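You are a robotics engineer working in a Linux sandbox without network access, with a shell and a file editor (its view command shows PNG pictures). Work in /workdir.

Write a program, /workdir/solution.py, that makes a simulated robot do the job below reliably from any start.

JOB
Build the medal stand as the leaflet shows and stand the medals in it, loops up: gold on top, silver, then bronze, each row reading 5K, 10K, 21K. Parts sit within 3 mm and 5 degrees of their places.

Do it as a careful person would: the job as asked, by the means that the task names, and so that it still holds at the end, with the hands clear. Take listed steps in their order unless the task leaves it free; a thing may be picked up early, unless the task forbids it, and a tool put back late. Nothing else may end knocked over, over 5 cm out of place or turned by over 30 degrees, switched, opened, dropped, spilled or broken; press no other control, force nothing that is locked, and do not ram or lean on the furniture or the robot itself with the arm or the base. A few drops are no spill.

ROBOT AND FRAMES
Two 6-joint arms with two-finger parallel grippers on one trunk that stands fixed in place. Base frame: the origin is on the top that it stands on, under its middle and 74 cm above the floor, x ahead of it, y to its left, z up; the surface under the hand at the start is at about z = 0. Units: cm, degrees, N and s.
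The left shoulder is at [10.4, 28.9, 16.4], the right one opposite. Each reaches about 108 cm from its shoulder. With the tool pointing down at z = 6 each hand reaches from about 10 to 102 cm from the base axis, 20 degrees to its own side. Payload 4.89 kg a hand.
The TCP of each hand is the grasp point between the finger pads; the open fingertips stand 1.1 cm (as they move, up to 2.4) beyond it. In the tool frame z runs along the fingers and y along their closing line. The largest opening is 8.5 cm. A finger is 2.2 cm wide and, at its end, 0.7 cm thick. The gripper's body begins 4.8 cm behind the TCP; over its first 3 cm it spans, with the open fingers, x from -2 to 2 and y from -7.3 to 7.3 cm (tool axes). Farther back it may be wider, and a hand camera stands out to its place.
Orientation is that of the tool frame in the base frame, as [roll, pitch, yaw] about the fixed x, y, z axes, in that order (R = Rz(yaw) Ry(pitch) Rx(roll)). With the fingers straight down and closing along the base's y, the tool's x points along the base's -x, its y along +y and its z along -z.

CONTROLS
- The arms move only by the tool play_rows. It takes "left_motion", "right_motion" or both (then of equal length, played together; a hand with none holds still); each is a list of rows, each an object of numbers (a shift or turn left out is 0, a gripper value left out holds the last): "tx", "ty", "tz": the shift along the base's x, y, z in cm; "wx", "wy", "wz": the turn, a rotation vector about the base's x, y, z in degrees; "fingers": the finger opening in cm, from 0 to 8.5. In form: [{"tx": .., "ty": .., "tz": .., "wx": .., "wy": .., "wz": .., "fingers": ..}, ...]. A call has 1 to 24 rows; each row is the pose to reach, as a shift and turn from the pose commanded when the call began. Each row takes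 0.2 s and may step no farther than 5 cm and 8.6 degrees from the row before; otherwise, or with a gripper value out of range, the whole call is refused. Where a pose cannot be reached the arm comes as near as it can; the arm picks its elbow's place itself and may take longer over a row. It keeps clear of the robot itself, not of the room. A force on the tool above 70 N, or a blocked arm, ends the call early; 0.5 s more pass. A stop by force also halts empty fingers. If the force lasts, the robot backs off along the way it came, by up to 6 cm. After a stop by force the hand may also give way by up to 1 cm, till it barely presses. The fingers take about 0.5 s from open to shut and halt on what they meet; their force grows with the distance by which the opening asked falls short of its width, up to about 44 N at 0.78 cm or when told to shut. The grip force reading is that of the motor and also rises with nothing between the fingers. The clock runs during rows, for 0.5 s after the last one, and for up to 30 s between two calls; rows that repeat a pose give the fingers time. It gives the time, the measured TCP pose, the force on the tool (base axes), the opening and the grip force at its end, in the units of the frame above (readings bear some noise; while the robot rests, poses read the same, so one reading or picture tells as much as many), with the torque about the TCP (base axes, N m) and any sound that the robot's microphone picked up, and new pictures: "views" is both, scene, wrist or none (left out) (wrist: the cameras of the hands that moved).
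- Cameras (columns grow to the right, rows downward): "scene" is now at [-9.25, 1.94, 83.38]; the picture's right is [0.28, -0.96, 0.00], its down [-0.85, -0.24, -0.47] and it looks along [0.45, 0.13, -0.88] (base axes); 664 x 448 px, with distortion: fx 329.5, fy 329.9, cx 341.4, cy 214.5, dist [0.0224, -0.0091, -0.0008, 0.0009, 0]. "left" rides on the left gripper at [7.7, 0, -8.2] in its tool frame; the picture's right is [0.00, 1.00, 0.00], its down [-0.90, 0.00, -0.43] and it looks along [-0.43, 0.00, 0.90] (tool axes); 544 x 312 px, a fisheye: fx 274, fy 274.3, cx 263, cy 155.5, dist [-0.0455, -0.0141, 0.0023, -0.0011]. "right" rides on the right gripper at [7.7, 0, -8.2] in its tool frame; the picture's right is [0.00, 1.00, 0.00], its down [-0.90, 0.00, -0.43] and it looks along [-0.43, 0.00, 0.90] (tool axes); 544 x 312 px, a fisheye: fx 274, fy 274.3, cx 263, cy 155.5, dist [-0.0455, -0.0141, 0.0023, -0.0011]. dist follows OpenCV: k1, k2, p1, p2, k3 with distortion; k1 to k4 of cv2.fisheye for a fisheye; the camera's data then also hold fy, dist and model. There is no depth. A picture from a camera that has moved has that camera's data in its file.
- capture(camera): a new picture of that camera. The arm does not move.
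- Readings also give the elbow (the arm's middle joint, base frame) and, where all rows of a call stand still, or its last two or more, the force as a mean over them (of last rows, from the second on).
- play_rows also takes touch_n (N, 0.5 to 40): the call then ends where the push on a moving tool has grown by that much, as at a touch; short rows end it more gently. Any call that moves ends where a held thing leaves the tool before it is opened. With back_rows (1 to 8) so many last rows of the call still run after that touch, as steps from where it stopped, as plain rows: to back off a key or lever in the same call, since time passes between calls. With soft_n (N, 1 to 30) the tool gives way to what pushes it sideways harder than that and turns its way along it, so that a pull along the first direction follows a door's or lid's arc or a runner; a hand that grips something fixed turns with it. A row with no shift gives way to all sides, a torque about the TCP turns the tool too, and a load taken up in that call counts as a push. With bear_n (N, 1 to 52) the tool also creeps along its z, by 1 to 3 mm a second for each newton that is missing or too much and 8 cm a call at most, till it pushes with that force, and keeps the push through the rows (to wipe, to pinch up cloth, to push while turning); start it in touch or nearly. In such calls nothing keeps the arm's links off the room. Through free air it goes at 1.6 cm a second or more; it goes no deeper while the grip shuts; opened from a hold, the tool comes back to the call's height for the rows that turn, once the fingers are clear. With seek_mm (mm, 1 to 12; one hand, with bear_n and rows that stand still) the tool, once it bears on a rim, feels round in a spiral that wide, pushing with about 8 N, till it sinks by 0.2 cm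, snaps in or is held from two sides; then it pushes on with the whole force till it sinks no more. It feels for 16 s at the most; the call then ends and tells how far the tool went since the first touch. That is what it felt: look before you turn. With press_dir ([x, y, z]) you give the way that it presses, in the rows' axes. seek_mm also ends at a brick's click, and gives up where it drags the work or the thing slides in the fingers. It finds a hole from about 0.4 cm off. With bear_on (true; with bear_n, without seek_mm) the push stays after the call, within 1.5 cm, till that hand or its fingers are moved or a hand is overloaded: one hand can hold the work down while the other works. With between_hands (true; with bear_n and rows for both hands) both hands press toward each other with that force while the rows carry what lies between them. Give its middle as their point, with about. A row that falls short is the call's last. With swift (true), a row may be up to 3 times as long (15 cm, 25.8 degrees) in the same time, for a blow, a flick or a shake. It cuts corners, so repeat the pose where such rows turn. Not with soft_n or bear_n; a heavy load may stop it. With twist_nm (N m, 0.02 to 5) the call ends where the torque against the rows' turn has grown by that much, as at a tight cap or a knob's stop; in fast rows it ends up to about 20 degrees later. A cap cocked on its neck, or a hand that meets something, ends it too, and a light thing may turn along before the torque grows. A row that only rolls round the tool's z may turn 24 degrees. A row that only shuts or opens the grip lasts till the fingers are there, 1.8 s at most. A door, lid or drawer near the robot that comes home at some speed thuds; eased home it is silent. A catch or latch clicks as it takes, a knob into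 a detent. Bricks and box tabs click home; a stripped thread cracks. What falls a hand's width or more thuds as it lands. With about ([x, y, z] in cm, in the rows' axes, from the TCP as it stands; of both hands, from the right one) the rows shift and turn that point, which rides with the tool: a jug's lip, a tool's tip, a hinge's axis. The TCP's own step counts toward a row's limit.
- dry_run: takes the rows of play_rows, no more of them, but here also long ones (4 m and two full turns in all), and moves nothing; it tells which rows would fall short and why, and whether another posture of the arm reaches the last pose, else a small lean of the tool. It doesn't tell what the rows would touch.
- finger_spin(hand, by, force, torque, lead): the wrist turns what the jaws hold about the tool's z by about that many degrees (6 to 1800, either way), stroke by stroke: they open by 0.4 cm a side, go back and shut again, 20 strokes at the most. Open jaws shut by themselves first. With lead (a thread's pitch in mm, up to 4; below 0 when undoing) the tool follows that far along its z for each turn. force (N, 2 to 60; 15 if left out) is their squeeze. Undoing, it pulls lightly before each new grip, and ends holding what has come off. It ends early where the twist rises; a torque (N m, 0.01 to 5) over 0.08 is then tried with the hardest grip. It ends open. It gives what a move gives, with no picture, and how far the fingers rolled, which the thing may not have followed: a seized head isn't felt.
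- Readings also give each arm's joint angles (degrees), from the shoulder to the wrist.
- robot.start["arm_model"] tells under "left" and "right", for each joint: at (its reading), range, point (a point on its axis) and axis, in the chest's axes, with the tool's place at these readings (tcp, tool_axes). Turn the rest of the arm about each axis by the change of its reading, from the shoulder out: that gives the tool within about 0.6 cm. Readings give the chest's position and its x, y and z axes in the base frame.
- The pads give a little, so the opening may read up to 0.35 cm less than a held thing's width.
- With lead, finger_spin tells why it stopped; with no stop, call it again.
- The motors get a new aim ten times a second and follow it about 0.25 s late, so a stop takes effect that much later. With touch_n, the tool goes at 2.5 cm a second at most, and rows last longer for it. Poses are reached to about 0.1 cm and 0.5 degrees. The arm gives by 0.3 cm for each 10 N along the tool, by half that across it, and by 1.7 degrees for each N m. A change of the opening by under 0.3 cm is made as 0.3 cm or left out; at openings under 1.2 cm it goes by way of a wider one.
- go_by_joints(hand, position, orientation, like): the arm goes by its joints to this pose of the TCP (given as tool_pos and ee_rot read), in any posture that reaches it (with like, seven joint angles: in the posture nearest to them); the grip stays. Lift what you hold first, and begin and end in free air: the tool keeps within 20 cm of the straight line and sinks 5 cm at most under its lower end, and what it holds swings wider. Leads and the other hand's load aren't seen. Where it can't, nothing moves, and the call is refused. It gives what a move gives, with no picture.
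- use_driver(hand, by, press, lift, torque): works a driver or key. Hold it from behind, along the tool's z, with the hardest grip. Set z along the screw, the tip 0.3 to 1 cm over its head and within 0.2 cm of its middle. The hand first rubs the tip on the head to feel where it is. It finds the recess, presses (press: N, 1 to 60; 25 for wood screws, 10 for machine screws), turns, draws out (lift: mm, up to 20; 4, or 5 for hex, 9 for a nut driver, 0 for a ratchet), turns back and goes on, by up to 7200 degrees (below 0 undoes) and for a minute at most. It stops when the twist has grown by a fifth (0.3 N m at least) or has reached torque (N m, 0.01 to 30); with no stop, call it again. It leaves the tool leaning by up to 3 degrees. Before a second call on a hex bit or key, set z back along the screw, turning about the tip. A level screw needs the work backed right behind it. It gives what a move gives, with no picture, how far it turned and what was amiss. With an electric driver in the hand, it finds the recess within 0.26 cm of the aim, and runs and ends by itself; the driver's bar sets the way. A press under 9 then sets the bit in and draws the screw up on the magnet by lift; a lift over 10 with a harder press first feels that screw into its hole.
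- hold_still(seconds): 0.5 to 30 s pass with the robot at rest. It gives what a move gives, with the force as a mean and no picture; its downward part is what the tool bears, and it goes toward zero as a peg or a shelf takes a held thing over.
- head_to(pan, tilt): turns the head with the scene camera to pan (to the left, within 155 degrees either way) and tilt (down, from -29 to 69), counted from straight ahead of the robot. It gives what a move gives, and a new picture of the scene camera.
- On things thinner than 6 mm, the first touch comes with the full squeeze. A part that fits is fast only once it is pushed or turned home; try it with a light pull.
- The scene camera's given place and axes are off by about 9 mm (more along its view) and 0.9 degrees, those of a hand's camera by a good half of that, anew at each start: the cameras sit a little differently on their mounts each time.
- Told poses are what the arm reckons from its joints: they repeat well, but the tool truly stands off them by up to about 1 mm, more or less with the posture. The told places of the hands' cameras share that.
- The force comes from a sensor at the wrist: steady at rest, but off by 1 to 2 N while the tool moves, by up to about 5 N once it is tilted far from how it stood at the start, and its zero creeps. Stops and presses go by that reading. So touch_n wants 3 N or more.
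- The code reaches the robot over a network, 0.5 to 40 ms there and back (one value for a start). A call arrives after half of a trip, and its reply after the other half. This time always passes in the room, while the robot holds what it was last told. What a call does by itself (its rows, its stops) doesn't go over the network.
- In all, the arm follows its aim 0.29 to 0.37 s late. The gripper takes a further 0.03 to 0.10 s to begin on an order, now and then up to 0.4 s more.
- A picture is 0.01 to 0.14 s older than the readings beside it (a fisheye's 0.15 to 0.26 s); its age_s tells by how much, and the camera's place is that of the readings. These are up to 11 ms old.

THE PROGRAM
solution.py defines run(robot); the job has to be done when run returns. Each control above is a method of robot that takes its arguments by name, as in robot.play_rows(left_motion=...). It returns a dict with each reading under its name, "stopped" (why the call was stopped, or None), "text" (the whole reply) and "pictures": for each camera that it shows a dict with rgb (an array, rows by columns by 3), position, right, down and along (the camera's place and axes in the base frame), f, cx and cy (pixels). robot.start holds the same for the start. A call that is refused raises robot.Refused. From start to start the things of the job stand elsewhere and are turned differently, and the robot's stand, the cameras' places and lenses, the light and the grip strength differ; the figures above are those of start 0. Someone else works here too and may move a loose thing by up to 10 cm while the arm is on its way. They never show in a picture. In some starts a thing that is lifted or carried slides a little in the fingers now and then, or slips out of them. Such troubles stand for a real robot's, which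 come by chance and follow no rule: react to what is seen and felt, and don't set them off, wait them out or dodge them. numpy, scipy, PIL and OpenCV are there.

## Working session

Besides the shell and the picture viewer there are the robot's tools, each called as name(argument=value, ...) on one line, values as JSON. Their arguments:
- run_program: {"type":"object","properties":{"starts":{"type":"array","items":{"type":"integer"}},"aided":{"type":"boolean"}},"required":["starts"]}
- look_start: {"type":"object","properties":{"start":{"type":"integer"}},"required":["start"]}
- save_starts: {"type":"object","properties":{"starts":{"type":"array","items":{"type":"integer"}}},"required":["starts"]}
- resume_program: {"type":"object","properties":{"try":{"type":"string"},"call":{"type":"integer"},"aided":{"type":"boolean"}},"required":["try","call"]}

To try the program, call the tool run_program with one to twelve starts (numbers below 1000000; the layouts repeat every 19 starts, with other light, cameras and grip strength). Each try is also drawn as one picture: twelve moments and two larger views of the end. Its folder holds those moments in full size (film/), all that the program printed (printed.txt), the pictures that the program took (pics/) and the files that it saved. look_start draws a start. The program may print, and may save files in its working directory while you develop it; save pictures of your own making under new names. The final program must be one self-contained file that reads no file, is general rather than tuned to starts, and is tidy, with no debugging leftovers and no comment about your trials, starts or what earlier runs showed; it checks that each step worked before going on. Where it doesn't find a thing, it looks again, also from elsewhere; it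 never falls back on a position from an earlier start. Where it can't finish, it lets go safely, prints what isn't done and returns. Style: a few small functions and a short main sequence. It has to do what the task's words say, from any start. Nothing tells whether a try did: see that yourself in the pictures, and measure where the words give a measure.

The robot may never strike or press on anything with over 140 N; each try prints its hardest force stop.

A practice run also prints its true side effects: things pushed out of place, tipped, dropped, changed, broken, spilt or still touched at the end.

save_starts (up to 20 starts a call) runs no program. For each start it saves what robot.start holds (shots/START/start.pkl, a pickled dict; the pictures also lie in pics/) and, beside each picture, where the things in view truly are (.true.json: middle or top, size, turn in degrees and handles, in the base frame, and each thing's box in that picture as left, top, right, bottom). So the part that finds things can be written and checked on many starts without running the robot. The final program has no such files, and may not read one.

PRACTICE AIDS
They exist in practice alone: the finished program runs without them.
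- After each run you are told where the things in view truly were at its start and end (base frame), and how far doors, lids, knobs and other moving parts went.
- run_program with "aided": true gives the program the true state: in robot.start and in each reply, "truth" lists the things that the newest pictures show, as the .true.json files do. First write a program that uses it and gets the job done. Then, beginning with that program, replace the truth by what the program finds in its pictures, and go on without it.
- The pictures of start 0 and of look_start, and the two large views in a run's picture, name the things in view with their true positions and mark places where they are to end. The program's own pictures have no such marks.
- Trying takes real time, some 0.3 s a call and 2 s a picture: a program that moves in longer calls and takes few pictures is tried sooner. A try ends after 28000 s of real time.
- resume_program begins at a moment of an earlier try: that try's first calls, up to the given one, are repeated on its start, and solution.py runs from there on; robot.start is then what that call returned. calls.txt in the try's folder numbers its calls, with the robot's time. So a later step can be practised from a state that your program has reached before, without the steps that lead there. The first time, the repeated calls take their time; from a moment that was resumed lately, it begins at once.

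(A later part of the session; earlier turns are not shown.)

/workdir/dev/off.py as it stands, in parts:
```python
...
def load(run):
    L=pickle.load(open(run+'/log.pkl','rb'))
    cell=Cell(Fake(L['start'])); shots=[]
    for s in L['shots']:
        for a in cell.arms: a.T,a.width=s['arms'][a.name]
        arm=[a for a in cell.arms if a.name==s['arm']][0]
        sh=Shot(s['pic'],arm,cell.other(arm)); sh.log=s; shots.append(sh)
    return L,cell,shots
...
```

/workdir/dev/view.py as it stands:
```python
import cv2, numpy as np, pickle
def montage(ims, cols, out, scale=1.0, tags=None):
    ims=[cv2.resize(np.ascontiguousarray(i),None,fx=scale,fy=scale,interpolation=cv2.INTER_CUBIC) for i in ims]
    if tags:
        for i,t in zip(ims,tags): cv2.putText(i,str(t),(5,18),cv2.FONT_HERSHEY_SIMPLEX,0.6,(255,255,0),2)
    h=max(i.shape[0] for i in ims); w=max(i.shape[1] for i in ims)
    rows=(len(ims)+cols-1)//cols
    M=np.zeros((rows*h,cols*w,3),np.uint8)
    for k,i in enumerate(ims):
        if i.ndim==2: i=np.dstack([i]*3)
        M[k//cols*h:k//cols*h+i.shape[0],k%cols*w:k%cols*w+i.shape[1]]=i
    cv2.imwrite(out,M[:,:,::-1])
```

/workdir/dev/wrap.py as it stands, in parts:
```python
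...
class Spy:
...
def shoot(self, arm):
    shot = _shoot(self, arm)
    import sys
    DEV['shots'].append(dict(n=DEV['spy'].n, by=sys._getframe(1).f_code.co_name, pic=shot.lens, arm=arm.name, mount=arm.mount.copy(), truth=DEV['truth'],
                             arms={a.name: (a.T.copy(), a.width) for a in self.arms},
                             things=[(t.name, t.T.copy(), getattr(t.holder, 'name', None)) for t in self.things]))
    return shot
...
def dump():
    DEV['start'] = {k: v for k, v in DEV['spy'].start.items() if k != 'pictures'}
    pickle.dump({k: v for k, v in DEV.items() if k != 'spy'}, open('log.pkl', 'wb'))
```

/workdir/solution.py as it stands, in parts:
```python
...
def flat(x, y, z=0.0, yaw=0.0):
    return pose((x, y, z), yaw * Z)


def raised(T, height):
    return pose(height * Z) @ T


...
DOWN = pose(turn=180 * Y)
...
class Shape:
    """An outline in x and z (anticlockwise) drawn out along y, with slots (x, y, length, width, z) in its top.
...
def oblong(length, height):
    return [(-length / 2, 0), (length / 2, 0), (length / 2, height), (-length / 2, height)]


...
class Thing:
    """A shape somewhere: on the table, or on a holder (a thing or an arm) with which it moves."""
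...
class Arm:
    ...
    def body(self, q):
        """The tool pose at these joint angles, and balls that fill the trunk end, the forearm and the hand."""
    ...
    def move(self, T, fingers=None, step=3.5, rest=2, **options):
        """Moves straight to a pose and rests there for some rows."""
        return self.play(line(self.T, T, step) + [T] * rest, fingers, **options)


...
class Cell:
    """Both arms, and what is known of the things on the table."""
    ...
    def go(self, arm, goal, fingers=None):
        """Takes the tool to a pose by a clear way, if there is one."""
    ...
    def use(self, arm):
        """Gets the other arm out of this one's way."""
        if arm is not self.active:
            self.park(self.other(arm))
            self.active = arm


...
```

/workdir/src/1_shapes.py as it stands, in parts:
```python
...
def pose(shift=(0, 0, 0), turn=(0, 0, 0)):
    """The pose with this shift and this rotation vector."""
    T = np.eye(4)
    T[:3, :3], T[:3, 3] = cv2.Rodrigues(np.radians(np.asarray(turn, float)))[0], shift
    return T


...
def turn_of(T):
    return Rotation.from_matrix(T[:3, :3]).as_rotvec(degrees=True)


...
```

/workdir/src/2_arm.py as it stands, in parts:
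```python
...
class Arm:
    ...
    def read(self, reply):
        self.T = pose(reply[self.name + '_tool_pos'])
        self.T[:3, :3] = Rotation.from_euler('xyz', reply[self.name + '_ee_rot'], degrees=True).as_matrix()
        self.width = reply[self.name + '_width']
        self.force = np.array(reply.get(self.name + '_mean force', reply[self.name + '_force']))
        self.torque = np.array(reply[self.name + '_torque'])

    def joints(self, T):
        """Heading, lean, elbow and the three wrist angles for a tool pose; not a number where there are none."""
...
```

View /workdir/pics/m.png

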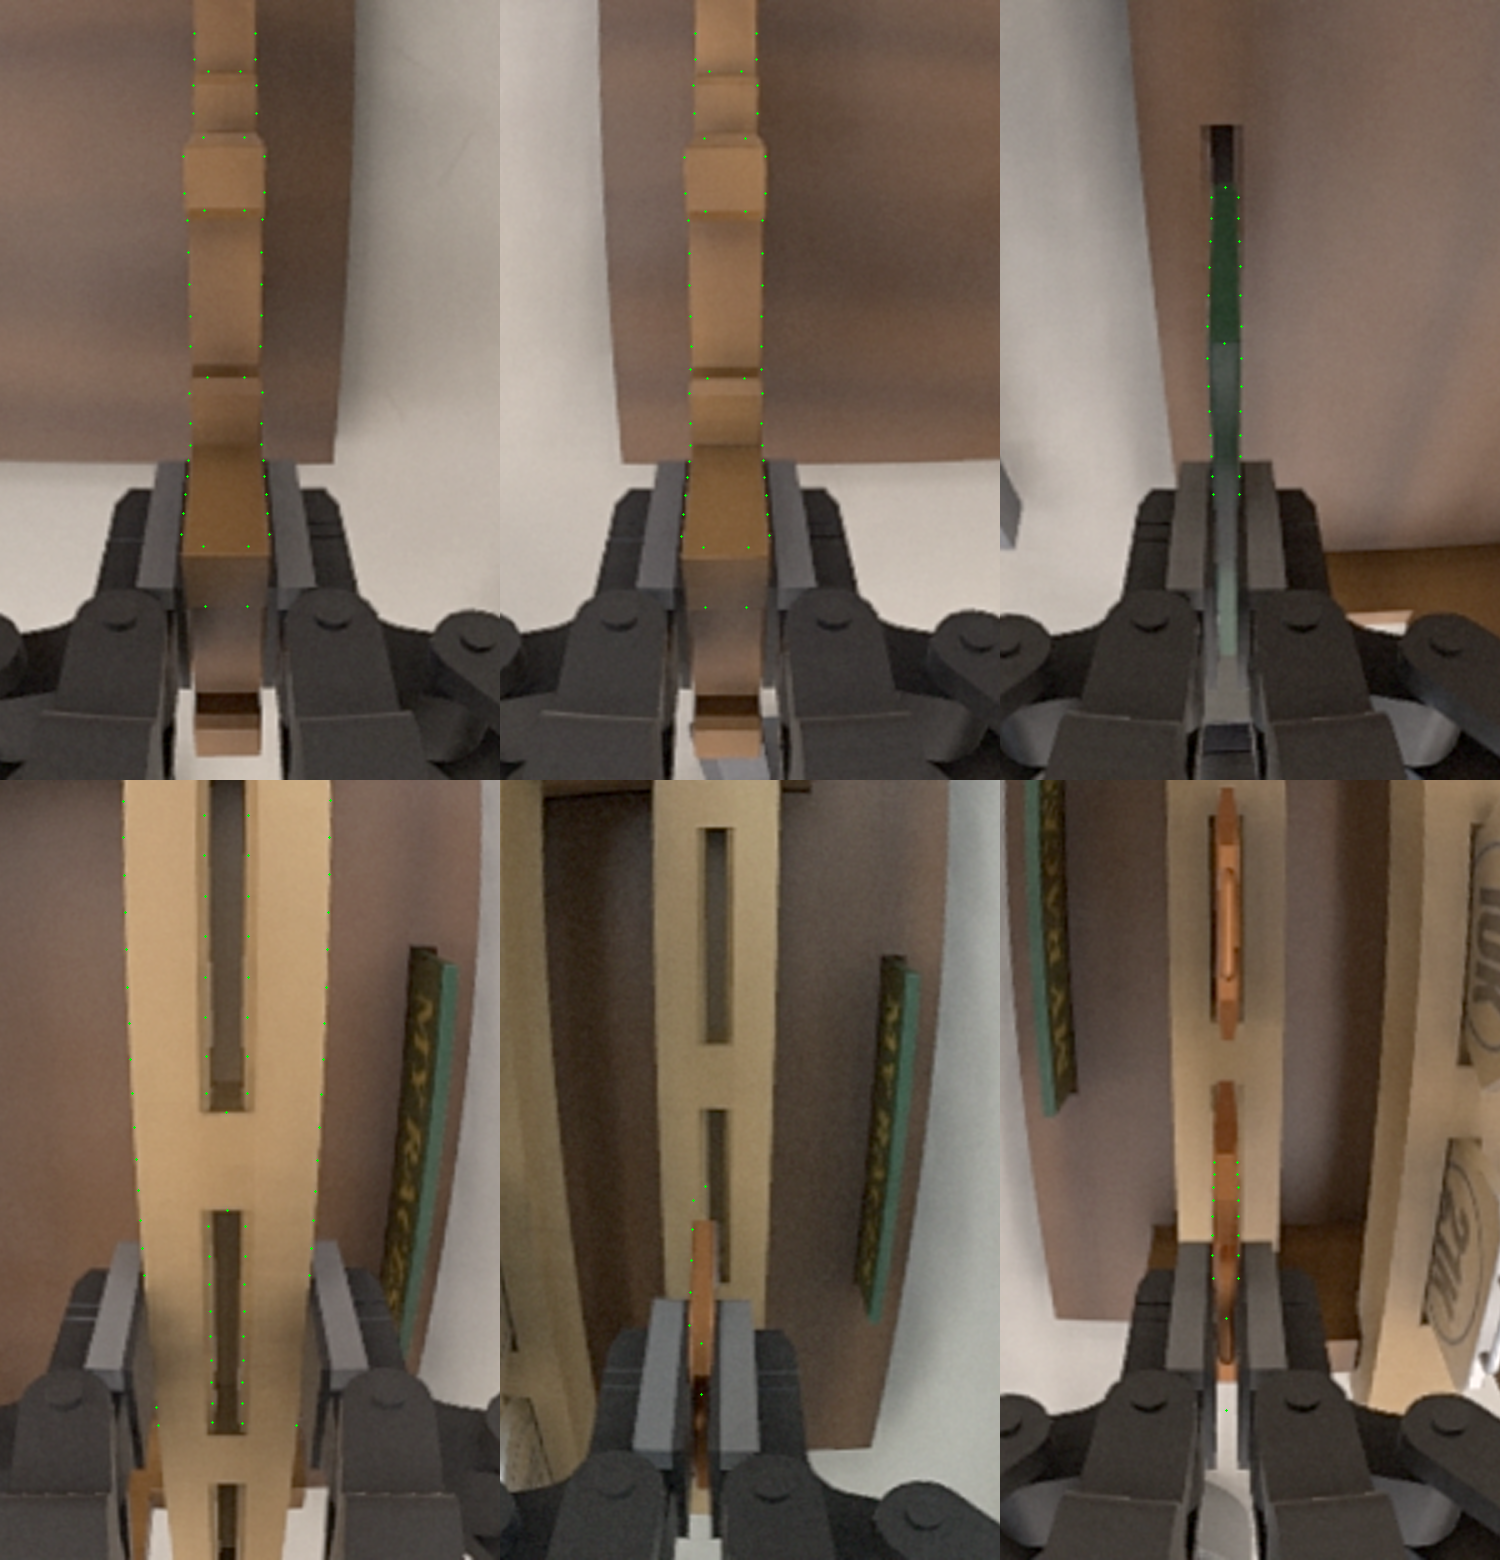

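```bash
cd /workdir && cat > dev/t5.py <<'E'
exec(open('/workdir/dev/off.py').read())
import re
L,cell,shots=load('runs/007_start3')
arm=cell.arms[0]
def rd(text,k): return eval(re.search(k+r': (\[.*?\])',text).group(1))
def T_of(text):
    T=pose(rd(text,'left_tool_pos')); T[:3,:3]=Rotation.from_euler('xyz',rd(text,'left_ee_rot'),degrees=True).as_matrix(); return T
cmd=pose(L['start']['left_tool_pos']); cmd[:3,:3]=Rotation.from_euler('xyz',L['start']['left_ee_rot'],degrees=True).as_matrix()
last=cmd.copy()
for n,name,kw,text in L['events']:
    if name!='play_rows' or 'left_motion' not in kw: continue
    r,cnt=kw['left_motion']; new=cmd.copy(); new[:3,3]+=[r['tx'],r['ty'],r['tz']]; new[:3,:3]=pose(turn=[r['wx'],r['wy'],r['wz']])[:3,:3]@cmd[:3,:3]
    T=T_of(text)
    if n<80: print(n,cnt,'dq',(arm.joints(new)-arm.joints(cmd)).round(2),'dev',(T[:3,3]-new[:3,3]).round(2),turn_of(T@inv(new)).round(2),'q',(arm.joints(T)-arm.joints(new)).round(2), 'STOP' if 'touch' in text else '')
    if n==72: print(text)
    cmd=new
E
python dev/t5.py
```

```text
1 7 dq [  0.     0.56 -24.32   0.     0.     0.  ] dev [0.   0.   0.01] [0. 0. 0.] q [ 0.    0.   -0.02  0.    0.    0.  ] 
4 17 dq [-24.78 -42.29  12.6    0.    -0.   -35.22] dev [-0.01  0.03 -0.03] [0.09 0.05 0.1 ] q [ 0.01 -0.01  0.04 -0.1  -0.    0.09] 
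32 20 dq [ 66.21   4.94   6.5   -6.79   6.58 -27.66] dev [ 0.   -0.03  0.01] [ 0.06 -0.21 -0.1 ] q [-0.1  -0.1   0.09  0.21  0.04  0.01] 
33 14 dq [ 38.4    3.02   3.69  -4.23   3.9  -15.86] dev [-0.01  0.01  0.02] [ 0.03 -0.07  0.02] q [ 0.05 -0.04  0.01  0.08 -0.02 -0.04] 
36 20 dq [-51.21   0.39  -1.33  -3.94 -12.22  49.86] dev [-0.04  0.01 -0.02] [-0.07 -0.27 -0.05] q [ 0.03 -0.24  0.22  0.27 -0.01 -0.09] 
37 1 dq [-0.03  0.19 -0.21 -0.21  0.04  0.12] dev [-0.06  0.02  0.02] [-0.16  0.03 -0.12] q [ 0.13 -0.09  0.03 -0.02 -0.09 -0.29] 
40 17 dq [-36.73  28.91 -26.     4.09  -8.43  36.06] dev [-0.04  0.03  0.01] [0.13 0.03 0.1 ] q [-0.02  0.   -0.03 -0.09  0.05  0.13] 
43 20 dq [  -3.62   -2.52   26.67    6.91    6.37 -112.54] dev [0.   0.02 0.05] [-0.1   0.26 -0.14] q [ 0.13  0.   -0.08 -0.12 -0.24 -0.28] 
44 14 dq [ -2.15  -1.72  15.91   4.45   3.76 -64.81] dev [ 0.03 -0.02 -0.  ] [ 0.1   0.19 -0.24] q [ 0.05  0.13 -0.2  -0.2  -0.08 -0.28] 
47 17 dq [-0.08  0.11 -0.3  -0.35  0.2  90.17] dev [-0.06 -0.01  0.02] [ 0.   -0.01 -0.13] q [-0.06 -0.03  0.02  0.    0.01 -0.06] 
50 17 dq [ 0.16  0.    0.05  0.09 -0.21 89.73] dev [-0.   -0.   -0.02] [ 0.12  0.19 -0.01] q [ 0.03  0.11 -0.14 -0.22 -0.07 -0.04] 
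53 17 dq [-0.16  0.03 -0.11 -0.08  0.23 90.05] dev [-0.05 -0.   -0.02] [0.   0.11 0.1 ] q [-0.01  0.    0.01 -0.08 -0.08  0.11] 
56 20 dq [  26.19  -23.04   31.28    0.12   -0.31 -105.99] dev [0.01 0.04 0.  ] [ 0.09  0.11 -0.2 ] q [ 0.04  0.04 -0.07 -0.14  0.04 -0.24] 
57 4 dq [ 1.24 -1.25  1.73  0.08  0.04 -5.14] dev [-0.05  0.03 -0.05] [0.19 0.21 0.3 ] q [-0.05  0.1  -0.06 -0.26  0.1   0.35] 
59 4 dq [ 0.15  3.24  4.38  0.23 -0.03 -0.55] dev [-0.04  0.03  0.  ] [-0.08 -0.    0.19] q [ 0.08 -0.12  0.09  0.03 -0.07  0.11] 
60 3 dq [-0.13  0.22 -0.16 -0.29  0.17  0.24] dev [-0.02  0.02  0.04] [ 0.16 -0.19 -0.01] q [-0.13 -0.09  0.03  0.12  0.22  0.12] 
61 3 dq [ 0.21 -0.03  0.06 -0.09 -0.29 -0.01] dev [ 0.02  0.04 -0.01] [-0.13  0.1  -0.12] q [ 0.19 -0.03  0.03 -0.04 -0.15 -0.31] 
62 8 dq [-0.32  3.3   2.9   0.16  0.37  0.43] dev [0.03 0.04 0.04] [ 0.1   0.01 -0.22] q [ 0.02 -0.01 -0.08 -0.04  0.09 -0.24] 
63 2 dq [0. 0. 0. 0. 0. 0.] dev [0.03 0.04 0.05] [ 0.1   0.01 -0.22] q [ 0.02 -0.02 -0.09 -0.04  0.09 -0.24] 
64 5 dq [ 0.   -3.36 -2.9   0.    0.    0.  ] dev [-0.01  0.03  0.01] [ 0.1   0.01 -0.22] q [-0.03 -0.   -0.02 -0.04  0.09 -0.19] 
66 20 dq [-22.96  39.5  -44.75  -0.2   -0.14 -68.39] dev [ 0.02 -0.02  0.01] [-0.16  0.08 -0.06] q [ 0.06 -0.01  0.02  0.06 -0.17 -0.13] 
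67 1 dq [-0.08 -0.05  0.08  0.01  0.24 -0.08] dev [-0.01  0.03 -0.  ] [ 0.18 -0.14  0.09] q [-0.07  0.01 -0.01 -0.03  0.22  0.16] 
69 3 dq [ 0.2   1.06  1.1   0.11 -0.34 -0.74] dev [-0.02  0.06  0.  ] [-0.21 -0.2   0.13] q [ 0.03 -0.18  0.37  0.29 -0.01  0.1 ] 
70 3 dq [-0.1   0.19 -0.38 -0.32  0.23  0.06] dev [-0.02 -0.03 -0.02] [-0.1   0.24  0.17] q [ 0.06  0.05 -0.06 -0.1  -0.24  0.11] 
71 3 dq [-0.03 -0.23  0.43  0.39  0.23 -0.01] dev [-0.05 -0.03  0.03] [-0.08  0.17  0.2 ] q [ 0.02 -0.02 -0.04 -0.06 -0.18  0.18] 
72 19 dq [ 0.04  1.27  1.11 -0.03 -0.05 -0.08] dev [-0.1  -0.02  1.44] [-0.07  0.21  0.24] q [-0.01 -1.   -0.88 -0.1  -0.2   0.25] 
clock: 115.9
left_tool_pos: [41.76, -12.35, 10.96]
left_ee_rot: [179.9, -0.1, 90.3]
left_force: [-0.4, -0.4, 0.3]
left_torque: [0.03, 0.16, -0.01]
left_width: 1.21
left_grip_force: 25.8
left_joint angles: [44.8, 27.2, 0.0, 91.9, 119.1, 90.1, -44.9]
left_elbow: [19.31, 27.82, 54.21]
right_tool_pos: [-7.39, -22.0, 57.14]
right_ee_rot: [180.0, 0.0, -89.9]
right_force: [0.0, 0.1, -0.8]
right_torque: [0.01, -0.01, 0.01]
right_width: 1.24
right_grip_force: 0.0
right_joint angles: [90.0, -26.0, 0.0, 73.0, 47.0, 90.0, -0.1]
right_elbow: [5.31, -60.58, 54.59]
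left joints allow a turn about the tool's z of: [130.0, -220.0]
chest position: [-0.02, -0.01, 16.39]
chest axes: [[1.0, 0.0, 0.0], [0.0, 1.0, 0.0], [0.0, 0.0, 1.0]]
head pan, tilt: [0.7, 61.1]
stopped in row 8 (left hand): the force on the tool changed by as much as was asked; the commanded pose now lies on the row's line, as far along as the tool got
73 3 dq [ 0.08 -0.18 -0.35  0.04  0.02 -0.12] dev [-0.03 -0.01  1.45] [-0.06  0.15  0.28] q [ 0.03 -0.96 -0.95 -0.07 -0.14  0.25] 
74 3 dq [-0.04 -0.03  0.04 -0.03 -0.05 -0.  ] dev [-0.07  0.01  1.39] [-0.04  0.09 -0.19] q [-0.   -0.98 -0.81 -0.03 -0.09 -0.18] 
75 3 dq [ 0.03  0.02 -0.14 -0.04 -0.05  0.43] dev [-0.09  0.02  1.43] [-0.03  0.02 -0.15] q [-0.03 -1.03 -0.77  0.   -0.03 -0.12] 
76 19 dq [ 0.03  1.33  1.   -0.03 -0.05 -0.06] dev [-0.09  0.01  2.91] [-0.11 -0.04 -0.11] q [-0.03 -2.13 -1.52  0.11 -0.05 -0.08] 
77 3 dq [-0.11 -0.31 -0.07 -0.11  0.02  0.08] dev [-0.09  0.02  2.98] [-0.1  -0.1  -0.07] q [-0.05 -2.16 -1.57  0.14  0.   -0.02] 
78 3 dq [ 0.02  0.06  0.01 -0.03 -0.05 -0.06] dev [-0.08  0.03  2.95] [-0.08 -0.17 -0.04] q [-0.05 -2.16 -1.52  0.18  0.06  0.01] 
79 3 dq [ 0.   -0.01 -0.04 -0.03 -0.05 -0.04] dev [-0.05  0.04  2.92] [-0.07 -0.23 -0.  ] q [-0.05 -2.14 -1.49  0.21  0.11  0.05] 
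```

```bash
cd /workdir && cat > dev/e4.py <<'E'

def view_from(spot, yaw, tilt):
    return flat(*spot, yaw) @ pose(turn=tilt * Y) @ DOWN

def run(robot):
    cell = Cell(Spy(robot))
    try:
        b = [t for t in robot.start['truth'] if 'base' in t['name']][0]
        for arm in cell.arms:
            arm.move(raised(arm.T, max(0, 42 - arm.T[2, 3])), 1.2)
        for arm, spots in zip(cell.arms[::-1], ([(32, -50, 48), (30, -25, 48), (30, 0, 48)], [(32, 65, 48), (30, 30, 48), (30, 0, 48)])):
            cell.things = [Thing('table', Shape(oblong(20, 27), 150), flat(60, 0))]
            cell.use(arm)
            for spot in spots:
                ok = cell.go(arm, view_from(spot, 0, 15))
                cell.shoot(arm)
            cell.things = []
            q = arm.joints(flat(*b['centre'][:2], 24) @ DOWN)
            for spin in (120, 0, -120):
                q[5] = spin
                ok &= cell.go(arm, arm.body(q)[0])
                cell.shoot(arm)
            if not ok: print('not ok')
    finally:
        dump()
E
cat src/[1-4]*.py dev/wrap.py dev/e4.py > solution.py
```

```text
(no output)
```

run_program(starts=[0,2,4,5,6,7,8,9,10,11], aided=true)

```text
start 0: the program ran to its end; ended at 90 s after 54 calls; force stops 0; side effects: none; picture: runs/008_start0/film.png
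truly, at the start (base frame, cm): medal stand base middle [25.0, 13.2, 1.0], turned 6.0 degrees; stepped side middle [26.4, 34.8, 6.1], turned -86.0 degrees; stepped side middle [26.7, 29.8, 6.1], turned -86.0 degrees; slotted rail middle [32.0, 43.5, 1.4], turned -2.0 degrees; slotted rail middle [31.5, 48.3, 1.4], turned 0.0 degrees; slotted rail middle [32.2, 58.3, 1.4], turned -6.0 degrees; title plate middle [12.2, -11.5, 2.3], turned -99.0 degrees; round bronze medal middle [22.1, -13.1, 3.5], turned -99.0 degrees; six sided bronze medal middle [26.0, -20.2, 3.4], turned -99.0 degrees; square bronze medal middle [18.1, -6.0, 3.3], turned -99.0 degrees; round silver medal middle [28.0, -7.5, 3.5], turned -99.0 degrees; six sided silver medal middle [16.1, -18.6, 3.4], turned -99.0 degrees; square silver medal middle [23.1, -6.8, 3.3], turned -99.0 degrees; round gold medal middle [17.1, -12.3, 3.5], turned -99.0 degrees; six sided gold medal middle [21.1, -19.4, 3.4], turned -99.0 degrees; square gold medal middle [27.0, -13.9, 3.3], turned -99.0 degrees
truly, at the end (base frame, cm): medal stand base middle [25.0, 13.2, 1.0], turned 6.0 degrees; stepped side middle [26.4, 34.8, 6.1], turned -86.0 degrees; stepped side middle [26.7, 29.8, 6.1], turned -86.0 degrees; slotted rail middle [32.0, 43.5, 1.4], turned -2.0 degrees; slotted rail middle [31.5, 48.3, 1.4], turned 0.0 degrees; slotted rail middle [32.2, 58.3, 1.4], turned -6.0 degrees; title plate middle [12.2, -11.5, 2.3], turned -99.0 degrees; round bronze medal middle [22.1, -13.1, 3.5], turned -99.0 degrees; six sided bronze medal middle [26.0, -20.2, 3.4], turned -99.0 degrees; square bronze medal middle [18.1, -6.0, 3.3], turned -99.0 degrees; round silver medal middle [28.0, -7.5, 3.5], turned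 -99.0 degrees; six sided silver medal middle [16.1, -18.6, 3.4], turned -99.0 degrees; square silver medal middle [23.1, -6.8, 3.3], turned -99.0 degrees; round gold medal middle [17.1, -12.3, 3.5], turned -99.0 degrees; six sided gold medal middle [21.1, -19.4, 3.4], turned -99.0 degrees; square gold medal middle [27.0, -13.9, 3.3], turned -99.0 degrees

start 2: the program ran to its end; ended at 89 s after 53 calls; force stops 0; side effects: none; picture: runs/008_start2/film.png
truly, at the start (base frame, cm): medal stand base middle [25.8, 10.5, 1.0], turned -85.0 degrees; stepped side middle [31.0, 35.8, 6.1], turned -91.0 degrees; stepped side middle [30.9, 30.8, 6.1], turned -91.0 degrees; slotted rail middle [33.7, 41.4, 1.4], turned 0.0 degrees; slotted rail middle [44.0, 47.8, 1.4], turned 8.0 degrees; slotted rail middle [28.5, 60.3, 1.4], turned -168.0 degrees; title plate middle [28.0, -19.5, 2.3], turned -93.0 degrees; round bronze medal middle [38.0, -20.0, 3.5], turned -93.0 degrees; six sided bronze medal middle [42.7, -26.6, 3.4], turned -93.0 degrees; square bronze medal middle [33.3, -13.3, 3.3], turned -93.0 degrees; round silver medal middle [43.3, -13.8, 3.5], turned -93.0 degrees; six sided silver medal middle [32.7, -26.1, 3.4], turned -93.0 degrees; square silver medal middle [38.3, -13.6, 3.3], turned -93.0 degrees; round gold medal middle [33.0, -19.7, 3.5], turned -93.0 degrees; six sided gold medal middle [37.7, -26.4, 3.4], turned -93.0 degrees; square gold medal middle [43.0, -20.2, 3.3], turned -93.0 degrees
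truly, at the end (base frame, cm): medal stand base middle [25.8, 10.5, 1.0], turned -85.0 degrees; stepped side middle [31.0, 35.8, 6.1], turned -91.0 degrees; stepped side middle [30.9, 30.8, 6.1], turned -91.0 degrees; slotted rail middle [33.7, 41.4, 1.4], turned 0.0 degrees; slotted rail middle [44.0, 47.8, 1.4], turned 8.0 degrees; slotted rail middle [28.5, 60.3, 1.4], turned -168.0 degrees; title plate middle [28.0, -19.5, 2.3], turned -93.0 degrees; round bronze medal middle [38.0, -20.0, 3.5], turned -93.0 degrees; six sided bronze medal middle [42.7, -26.6, 3.4], turned -93.0 degrees; square bronze medal middle [33.3, -13.3, 3.3], turned -93.0 degrees; round silver medal middle [43.3, -13.8, 3.5], turned -93.0 degrees; six sided silver medal middle [32.7, -26.1, 3.4], turned -93.0 degrees; square silver medal middle [38.3, -13.6, 3.3], turned -93.0 degrees; round gold medal middle [33.0, -19.7, 3.5], turned -93.0 degrees; six sided gold medal middle [37.7, -26.4, 3.4], turned -93.0 degrees; square gold medal middle [43.0, -20.2, 3.3], turned -93.0 degrees

start 4: the program ran to its end; ended at 86 s after 52 calls; force stops 0; side effects: none; picture: runs/008_start4/film.png
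truly, at the start (base frame, cm): medal stand base middle [32.4, 2.4, 1.0], turned 174.0 degrees; stepped side middle [28.7, 25.4, 6.1], turned -84.0 degrees; stepped side middle [29.2, 20.4, 6.1], turned -84.0 degrees; slotted rail middle [32.0, 33.2, 1.4], turned -4.0 degrees; slotted rail middle [36.7, 38.5, 1.4], turned -1.0 degrees; slotted rail middle [27.7, 53.3, 1.4], turned -9.0 degrees; title plate middle [24.3, -25.2, 2.3], turned -109.0 degrees; round bronze medal middle [33.8, -28.4, 3.5], turned -109.0 degrees; six sided bronze medal middle [36.5, -36.0, 3.4], turned -109.0 degrees; square bronze medal middle [31.1, -20.7, 3.3], turned -109.0 degrees; round silver medal middle [40.6, -23.9, 3.5], turned -109.0 degrees; six sided silver medal middle [27.0, -32.8, 3.4], turned -109.0 degrees; square silver medal middle [35.8, -22.3, 3.3], turned -109.0 degrees; round gold medal middle [29.0, -26.8, 3.5], turned -109.0 degrees; six sided gold medal middle [31.7, -34.4, 3.4], turned -109.0 degrees; square gold medal middle [38.5, -30.0, 3.3], turned -109.0 degrees
truly, at the end (base frame, cm): medal stand base middle [32.4, 2.4, 1.0], turned 174.0 degrees; stepped side middle [28.7, 25.4, 6.1], turned -84.0 degrees; stepped side middle [29.2, 20.4, 6.1], turned -84.0 degrees; slotted rail middle [32.0, 33.2, 1.4], turned -4.0 degrees; slotted rail middle [36.7, 38.5, 1.4], turned -1.0 degrees; slotted rail middle [27.7, 53.3, 1.4], turned -9.0 degrees; title plate middle [24.3, -25.2, 2.3], turned -109.0 degrees; round bronze medal middle [33.8, -28.4, 3.5], turned -109.0 degrees; six sided bronze medal middle [36.5, -36.0, 3.4], turned -109.0 degrees; square bronze medal middle [31.1, -20.7, 3.3], turned -109.0 degrees; round silver medal middle [40.6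, -23.9, 3.5], turned -109.0 degrees; six sided silver medal middle [27.0, -32.8, 3.4], turned -109.0 degrees; square silver medal middle [35.8, -22.3, 3.3], turned -109.0 degrees; round gold medal middle [29.0, -26.8, 3.5], turned -109.0 degrees; six sided gold medal middle [31.7, -34.4, 3.4], turned -109.0 degrees; square gold medal middle [38.5, -30.0, 3.3], turned -109.0 degrees

start 5: the program ran to its end; ended at 93 s after 54 calls; force stops 0; side effects: none; picture: runs/008_start5/film.png
truly, at the start (base frame, cm): medal stand base middle [18.8, 17.1, 1.0], turned -4.0 degrees; stepped side middle [29.5, 44.5, 6.1], turned -87.0 degrees; stepped side middle [29.8, 39.5, 6.1], turned -87.0 degrees; slotted rail middle [35.0, 51.4, 1.4], turned 0.0 degrees; slotted rail middle [44.9, 56.7, 1.4], turned 3.0 degrees; slotted rail middle [51.3, 66.4, 1.4], turned 177.0 degrees; title plate middle [26.4, -8.5, 2.3], turned -112.0 degrees; round bronze medal middle [35.7, -12.2, 3.5], turned -112.0 degrees; six sided bronze medal middle [37.9, -20.0, 3.4], turned -112.0 degrees; square bronze medal middle [33.5, -4.4, 3.3], turned -112.0 degrees; round silver medal middle [42.7, -8.2, 3.5], turned -112.0 degrees; six sided silver medal middle [28.7, -16.3, 3.4], turned -112.0 degrees; square silver medal middle [38.1, -6.3, 3.3], turned -112.0 degrees; round gold medal middle [31.1, -10.3, 3.5], turned -112.0 degrees; six sided gold medal middle [33.3, -18.1, 3.4], turned -112.0 degrees; square gold medal middle [40.3, -14.1, 3.3], turned -112.0 degrees
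truly, at the end (base frame, cm): medal stand base middle [18.8, 17.1, 1.0], turned -4.0 degrees; stepped side middle [29.5, 44.5, 6.1], turned -87.0 degrees; stepped side middle [29.8, 39.5, 6.1], turned -87.0 degrees; slotted rail middle [35.0, 51.4, 1.4], turned 0.0 degrees; slotted rail middle [44.9, 56.7, 1.4], turned 3.0 degrees; slotted rail middle [51.3, 66.4, 1.4], turned 177.0 degrees; title plate middle [26.4, -8.5, 2.3], turned -112.0 degrees; round bronze medal middle [35.7, -12.2, 3.5], turned -112.0 degrees; six sided bronze medal middle [37.9, -20.0, 3.4], turned -112.0 degrees; square bronze medal middle [33.5, -4.4, 3.3], turned -112.0 degrees; round silver medal middle [42.7, -8.2, 3.5], turned -112.0 degrees; six sided silver medal middle [28.7, -16.3, 3.4], turned -112.0 degrees; square silver medal middle [38.1, -6.3, 3.3], turned -112.0 degrees; round gold medal middle [31.1, -10.3, 3.5], turned -112.0 degrees; six sided gold medal middle [33.3, -18.1, 3.4], turned -112.0 degrees; square gold medal middle [40.3, -14.1, 3.3], turned -112.0 degrees

start 6: the program ran to its end; ended at 85 s after 52 calls; force stops 0; side effects: none; picture: runs/008_start6/film.png
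truly, at the start (base frame, cm): medal stand base middle [22.4, -3.2, 1.0], turned 10.0 degrees; stepped side middle [28.4, 20.0, 6.1], turned -90.0 degrees; stepped side middle [28.4, 15.0, 6.1], turned -90.0 degrees; slotted rail middle [29.9, 27.2, 1.4], turned 4.0 degrees; slotted rail middle [32.1, 32.9, 1.4], turned -3.0 degrees; slotted rail middle [33.5, 44.2, 1.4], turned -30.0 degrees; title plate middle [26.9, -29.0, 2.3], turned -88.0 degrees; round bronze medal middle [36.9, -28.7, 3.5], turned -88.0 degrees; six sided bronze medal middle [42.1, -34.9, 3.4], turned -88.0 degrees; square bronze medal middle [31.7, -22.4, 3.3], turned -88.0 degrees; round silver medal middle [41.7, -22.1, 3.5], turned -88.0 degrees; six sided silver medal middle [32.1, -35.2, 3.4], turned -88.0 degrees; square silver medal middle [36.7, -22.3, 3.3], turned -88.0 degrees; round gold medal middle [31.9, -28.8, 3.5], turned -88.0 degrees; six sided gold medal middle [37.1, -35.1, 3.4], turned -88.0 degrees; square gold medal middle [41.9, -28.5, 3.3], turned -88.0 degrees
truly, at the end (base frame, cm): medal stand base middle [22.4, -3.2, 1.0], turned 10.0 degrees; stepped side middle [28.4, 20.0, 6.1], turned -90.0 degrees; stepped side middle [28.4, 15.0, 6.1], turned -90.0 degrees; slotted rail middle [29.9, 27.2, 1.4], turned 4.0 degrees; slotted rail middle [32.1, 32.9, 1.4], turned -3.0 degrees; slotted rail middle [33.5, 44.2, 1.4], turned -30.0 degrees; title plate middle [26.9, -29.0, 2.3], turned -88.0 degrees; round bronze medal middle [36.9, -28.7, 3.5], turned -88.0 degrees; six sided bronze medal middle [42.1, -34.9, 3.4], turned -88.0 degrees; square bronze medal middle [31.7, -22.4, 3.3], turned -88.0 degrees; round silver medal middle [41.7, -22.1, 3.5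], turned -88.0 degrees; six sided silver medal middle [32.1, -35.2, 3.4], turned -88.0 degrees; square silver medal middle [36.7, -22.3, 3.3], turned -88.0 degrees; round gold medal middle [31.9, -28.8, 3.5], turned -88.0 degrees; six sided gold medal middle [37.1, -35.1, 3.4], turned -88.0 degrees; square gold medal middle [41.9, -28.5, 3.3], turned -88.0 degrees

start 7: the program ran to its end; ended at 89 s after 54 calls; force stops 0; side effects: none; picture: runs/008_start7/film.png
truly, at the start (base frame, cm): medal stand base middle [25.3, 8.7, 1.0], turned -172.0 degrees; stepped side middle [36.2, 33.2, 6.1], turned -67.0 degrees; stepped side middle [38.1, 28.6, 6.1], turned -67.0 degrees; slotted rail middle [33.0, 65.7, 1.4], turned 2.0 degrees; slotted rail middle [40.4, 46.1, 1.4], turned -14.0 degrees; slotted rail middle [41.6, 55.4, 1.4], turned 2.0 degrees; title plate middle [14.1, -17.8, 2.3], turned -94.0 degrees; round bronze medal middle [24.1, -18.4, 3.5], turned -94.0 degrees; six sided bronze medal middle [28.7, -25.1, 3.4], turned -94.0 degrees; square bronze medal middle [19.5, -11.7, 3.3], turned -94.0 degrees; round silver medal middle [29.5, -12.3, 3.5], turned -94.0 degrees; six sided silver medal middle [18.7, -24.5, 3.4], turned -94.0 degrees; square silver medal middle [24.5, -12.0, 3.3], turned -94.0 degrees; round gold medal middle [19.1, -18.1, 3.5], turned -94.0 degrees; six sided gold medal middle [23.7, -24.8, 3.4], turned -94.0 degrees; square gold medal middle [29.1, -18.7, 3.3], turned -94.0 degrees
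truly, at the end (base frame, cm): medal stand base middle [25.3, 8.7, 1.0], turned -172.0 degrees; stepped side middle [36.2, 33.2, 6.1], turned -67.0 degrees; stepped side middle [38.1, 28.6, 6.1], turned -67.0 degrees; slotted rail middle [33.0, 65.7, 1.4], turned 2.0 degrees; slotted rail middle [40.4, 46.1, 1.4], turned -14.0 degrees; slotted rail middle [41.6, 55.4, 1.4], turned 2.0 degrees; title plate middle [14.1, -17.8, 2.3], turned -94.0 degrees; round bronze medal middle [24.1, -18.4, 3.5], turned -94.0 degrees; six sided bronze medal middle [28.7, -25.1, 3.4], turned -94.0 degrees; square bronze medal middle [19.5, -11.7, 3.3], turned -94.0 degrees; round silver medal middle [29.5, -12.3, 3.5], turned -94.0 degrees; six sided silver medal middle [18.7, -24.5, 3.4], turned -94.0 degrees; square silver medal middle [24.5, -12.0, 3.3], turned -94.0 degrees; round gold medal middle [19.1, -18.1, 3.5], turned -94.0 degrees; six sided gold medal middle [23.7, -24.8, 3.4], turned -94.0 degrees; square gold medal middle [29.1, -18.7, 3.3], turned -94.0 degrees

start 8: the program ran to its end; ended at 82 s after 52 calls; force stops 0; side effects: none; picture: runs/008_start8/film.png
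truly, at the start (base frame, cm): medal stand base middle [32.2, 3.1, 1.0], turned -174.0 degrees; stepped side middle [35.0, 26.4, 6.1], turned -95.0 degrees; stepped side middle [34.5, 21.4, 6.1], turned -95.0 degrees; slotted rail middle [39.9, 32.7, 1.4], turned -1.0 degrees; slotted rail middle [34.5, 43.0, 1.4], turned 6.0 degrees; slotted rail middle [39.7, 55.5, 1.4], turned -177.0 degrees; title plate middle [24.2, -28.9, 2.3], turned -117.0 degrees; round bronze medal middle [33.2, -33.4, 3.5], turned -117.0 degrees; six sided bronze medal middle [34.7, -41.3, 3.4], turned -117.0 degrees; square bronze medal middle [31.6, -25.4, 3.3], turned -117.0 degrees; round silver medal middle [40.5, -29.9, 3.5], turned -117.0 degrees; six sided silver medal middle [25.8, -36.8, 3.4], turned -117.0 degrees; square silver medal middle [36.0, -27.7, 3.3], turned -117.0 degrees; round gold medal middle [28.7, -31.1, 3.5], turned -117.0 degrees; six sided gold medal middle [30.3, -39.1, 3.4], turned -117.0 degrees; square gold medal middle [37.6, -35.6, 3.3], turned -117.0 degrees
truly, at the end (base frame, cm): medal stand base middle [32.2, 3.1, 1.0], turned -174.0 degrees; stepped side middle [35.0, 26.4, 6.1], turned -95.0 degrees; stepped side middle [34.5, 21.4, 6.1], turned -95.0 degrees; slotted rail middle [39.9, 32.7, 1.4], turned -1.0 degrees; slotted rail middle [34.5, 43.0, 1.4], turned 6.0 degrees; slotted rail middle [39.7, 55.5, 1.4], turned -177.0 degrees; title plate middle [24.2, -28.9, 2.3], turned -117.0 degrees; round bronze medal middle [33.2, -33.4, 3.5], turned -117.0 degrees; six sided bronze medal middle [34.7, -41.3, 3.4], turned -117.0 degrees; square bronze medal middle [31.6, -25.4, 3.3], turned -117.0 degrees; round silver medal middle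 [40.5, -29.9, 3.5], turned -117.0 degrees; six sided silver medal middle [25.8, -36.8, 3.4], turned -117.0 degrees; square silver medal middle [36.0, -27.7, 3.3], turned -117.0 degrees; round gold medal middle [28.7, -31.1, 3.5], turned -117.0 degrees; six sided gold medal middle [30.3, -39.1, 3.4], turned -117.0 degrees; square gold medal middle [37.6, -35.6, 3.3], turned -117.0 degrees

start 9: the program ran to its end; ended at 84 s after 52 calls; force stops 0; side effects: none; picture: runs/008_start9/film.png
truly, at the start (base frame, cm): medal stand base middle [22.9, -6.2, 1.0], turned -6.0 degrees; stepped side middle [22.5, 21.4, 6.1], turned -52.0 degrees; stepped side middle [25.6, 17.4, 6.1], turned -52.0 degrees; slotted rail middle [39.9, 32.4, 1.4], turned 3.0 degrees; slotted rail middle [35.3, 38.8, 1.4], turned -2.0 degrees; slotted rail middle [32.3, 48.5, 1.4], turned -167.0 degrees; title plate middle [19.9, -30.0, 2.3], turned -94.0 degrees; round bronze medal middle [29.9, -30.7, 3.5], turned -94.0 degrees; six sided bronze medal middle [34.4, -37.4, 3.4], turned -94.0 degrees; square bronze medal middle [25.3, -23.9, 3.3], turned -94.0 degrees; round silver medal middle [35.3, -24.6, 3.5], turned -94.0 degrees; six sided silver medal middle [24.5, -36.7, 3.4], turned -94.0 degrees; square silver medal middle [30.3, -24.3, 3.3], turned -94.0 degrees; round gold medal middle [24.9, -30.3, 3.5], turned -94.0 degrees; six sided gold medal middle [29.5, -37.0, 3.4], turned -94.0 degrees; square gold medal middle [34.9, -31.0, 3.3], turned -94.0 degrees
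truly, at the end (base frame, cm): medal stand base middle [22.9, -6.2, 1.0], turned -6.0 degrees; stepped side middle [22.5, 21.4, 6.1], turned -52.0 degrees; stepped side middle [25.6, 17.4, 6.1], turned -52.0 degrees; slotted rail middle [39.9, 32.4, 1.4], turned 3.0 degrees; slotted rail middle [35.3, 38.8, 1.4], turned -2.0 degrees; slotted rail middle [32.3, 48.5, 1.4], turned -167.0 degrees; title plate middle [19.9, -30.0, 2.3], turned -94.0 degrees; round bronze medal middle [29.9, -30.7, 3.5], turned -94.0 degrees; six sided bronze medal middle [34.4, -37.4, 3.4], turned -94.0 degrees; square bronze medal middle [25.3, -23.9, 3.3], turned -94.0 degrees; round silver medal middle [35.3, -24.6, 3.5], turned -94.0 degrees; six sided silver medal middle [24.5, -36.7, 3.4], turned -94.0 degrees; square silver medal middle [30.3, -24.3, 3.3], turned -94.0 degrees; round gold medal middle [24.9, -30.3, 3.5], turned -94.0 degrees; six sided gold medal middle [29.5, -37.0, 3.4], turned -94.0 degrees; square gold medal middle [34.9, -31.0, 3.3], turned -94.0 degrees

start 10: the program ran to its end; ended at 89 s after 54 calls; force stops 0; side effects: none; picture: runs/008_start10/film.png
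truly, at the start (base frame, cm): medal stand base middle [28.9, 10.3, 1.0], turned 17.0 degrees; stepped side middle [37.9, 36.8, 6.1], turned -92.0 degrees; stepped side middle [37.7, 31.8, 6.1], turned -92.0 degrees; slotted rail middle [39.7, 42.9, 1.4], turned 1.0 degrees; slotted rail middle [36.4, 49.0, 1.4], turned 3.0 degrees; slotted rail middle [28.6, 57.7, 1.4], turned 0.0 degrees; title plate middle [21.8, -22.1, 2.3], turned -68.0 degrees; round bronze medal middle [31.0, -18.3, 3.5], turned -68.0 degrees; six sided bronze medal middle [38.1, -22.4, 3.4], turned -68.0 degrees; square bronze medal middle [24.0, -14.3, 3.3], turned -68.0 degrees; round silver medal middle [33.3, -10.5, 3.5], turned -68.0 degrees; six sided silver medal middle [28.8, -26.1, 3.4], turned -68.0 degrees; square silver medal middle [28.6, -12.4, 3.3], turned -68.0 degrees; round gold medal middle [26.4, -20.2, 3.5], turned -68.0 degrees; six sided gold medal middle [33.4, -24.3, 3.4], turned -68.0 degrees; square gold medal middle [35.7, -16.4, 3.3], turned -68.0 degrees
truly, at the end (base frame, cm): medal stand base middle [28.9, 10.3, 1.0], turned 17.0 degrees; stepped side middle [37.9, 36.8, 6.1], turned -92.0 degrees; stepped side middle [37.7, 31.8, 6.1], turned -92.0 degrees; slotted rail middle [39.7, 42.9, 1.4], turned 1.0 degrees; slotted rail middle [36.4, 49.0, 1.4], turned 3.0 degrees; slotted rail middle [28.6, 57.7, 1.4], turned 0.0 degrees; title plate middle [21.8, -22.1, 2.3], turned -68.0 degrees; round bronze medal middle [31.0, -18.3, 3.5], turned -68.0 degrees; six sided bronze medal middle [38.1, -22.4, 3.4], turned -68.0 degrees; square bronze medal middle [24.0, -14.3, 3.3], turned -68.0 degrees; round silver medal middle [33.3, -10.5, 3.5], turned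 -68.0 degrees; six sided silver medal middle [28.8, -26.1, 3.4], turned -68.0 degrees; square silver medal middle [28.6, -12.4, 3.3], turned -68.0 degrees; round gold medal middle [26.4, -20.2, 3.5], turned -68.0 degrees; six sided gold medal middle [33.4, -24.3, 3.4], turned -68.0 degrees; square gold medal middle [35.7, -16.4, 3.3], turned -68.0 degrees

start 11: the program ran to its end; ended at 87 s after 52 calls; force stops 0; side effects: none; picture: runs/008_start11/film.png
truly, at the start (base frame, cm): medal stand base middle [35.8, 8.0, 1.0], turned -92.0 degrees; stepped side middle [44.4, 33.7, 6.1], turned -97.0 degrees; stepped side middle [43.8, 28.7, 6.1], turned -97.0 degrees; slotted rail middle [44.2, 42.1, 1.4], turned 171.0 degrees; slotted rail middle [44.0, 51.7, 1.4], turned -12.0 degrees; slotted rail middle [30.9, 63.7, 1.4], turned -169.0 degrees; title plate middle [15.7, -19.0, 2.3], turned -90.0 degrees; round bronze medal middle [25.7, -18.9, 3.5], turned -90.0 degrees; six sided bronze medal middle [30.7, -25.3, 3.4], turned -90.0 degrees; square bronze medal middle [20.6, -12.6, 3.3], turned -90.0 degrees; round silver medal middle [30.6, -12.5, 3.5], turned -90.0 degrees; six sided silver medal middle [20.7, -25.4, 3.4], turned -90.0 degrees; square silver medal middle [25.6, -12.5, 3.3], turned -90.0 degrees; round gold medal middle [20.7, -19.0, 3.5], turned -90.0 degrees; six sided gold medal middle [25.7, -25.3, 3.4], turned -90.0 degrees; square gold medal middle [30.7, -18.9, 3.3], turned -90.0 degrees
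truly, at the end (base frame, cm): medal stand base middle [35.8, 8.0, 1.0], turned -92.0 degrees; stepped side middle [44.4, 33.7, 6.1], turned -97.0 degrees; stepped side middle [43.8, 28.7, 6.1], turned -97.0 degrees; slotted rail middle [44.2, 42.1, 1.4], turned 171.0 degrees; slotted rail middle [44.0, 51.7, 1.4], turned -12.0 degrees; slotted rail middle [30.9, 63.7, 1.4], turned -169.0 degrees; title plate middle [15.7, -19.0, 2.3], turned -90.0 degrees; round bronze medal middle [25.7, -18.9, 3.5], turned -90.0 degrees; six sided bronze medal middle [30.7, -25.3, 3.4], turned -90.0 degrees; square bronze medal middle [20.6, -12.6, 3.3], turned -90.0 degrees; round silver medal middle [30.6, -12.5, 3.5], turned -90.0 degrees; six sided silver medal middle [20.7, -25.4, 3.4], turned -90.0 degrees; square silver medal middle [25.6, -12.5, 3.3], turned -90.0 degrees; round gold medal middle [20.7, -19.0, 3.5], turned -90.0 degrees; six sided gold medal middle [25.7, -25.3, 3.4], turned -90.0 degrees; square gold medal middle [30.7, -18.9, 3.3], turned -90.0 degrees
```

```bash
ls /workdir/runs
```

```text
002_start1
003_start15
004_start2
005_start2
006_start1
006_start3
007_start3
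008_start0
008_start10
008_start11
008_start2
008_start4
008_start5
008_start6
008_start7
008_start8
008_start9
```

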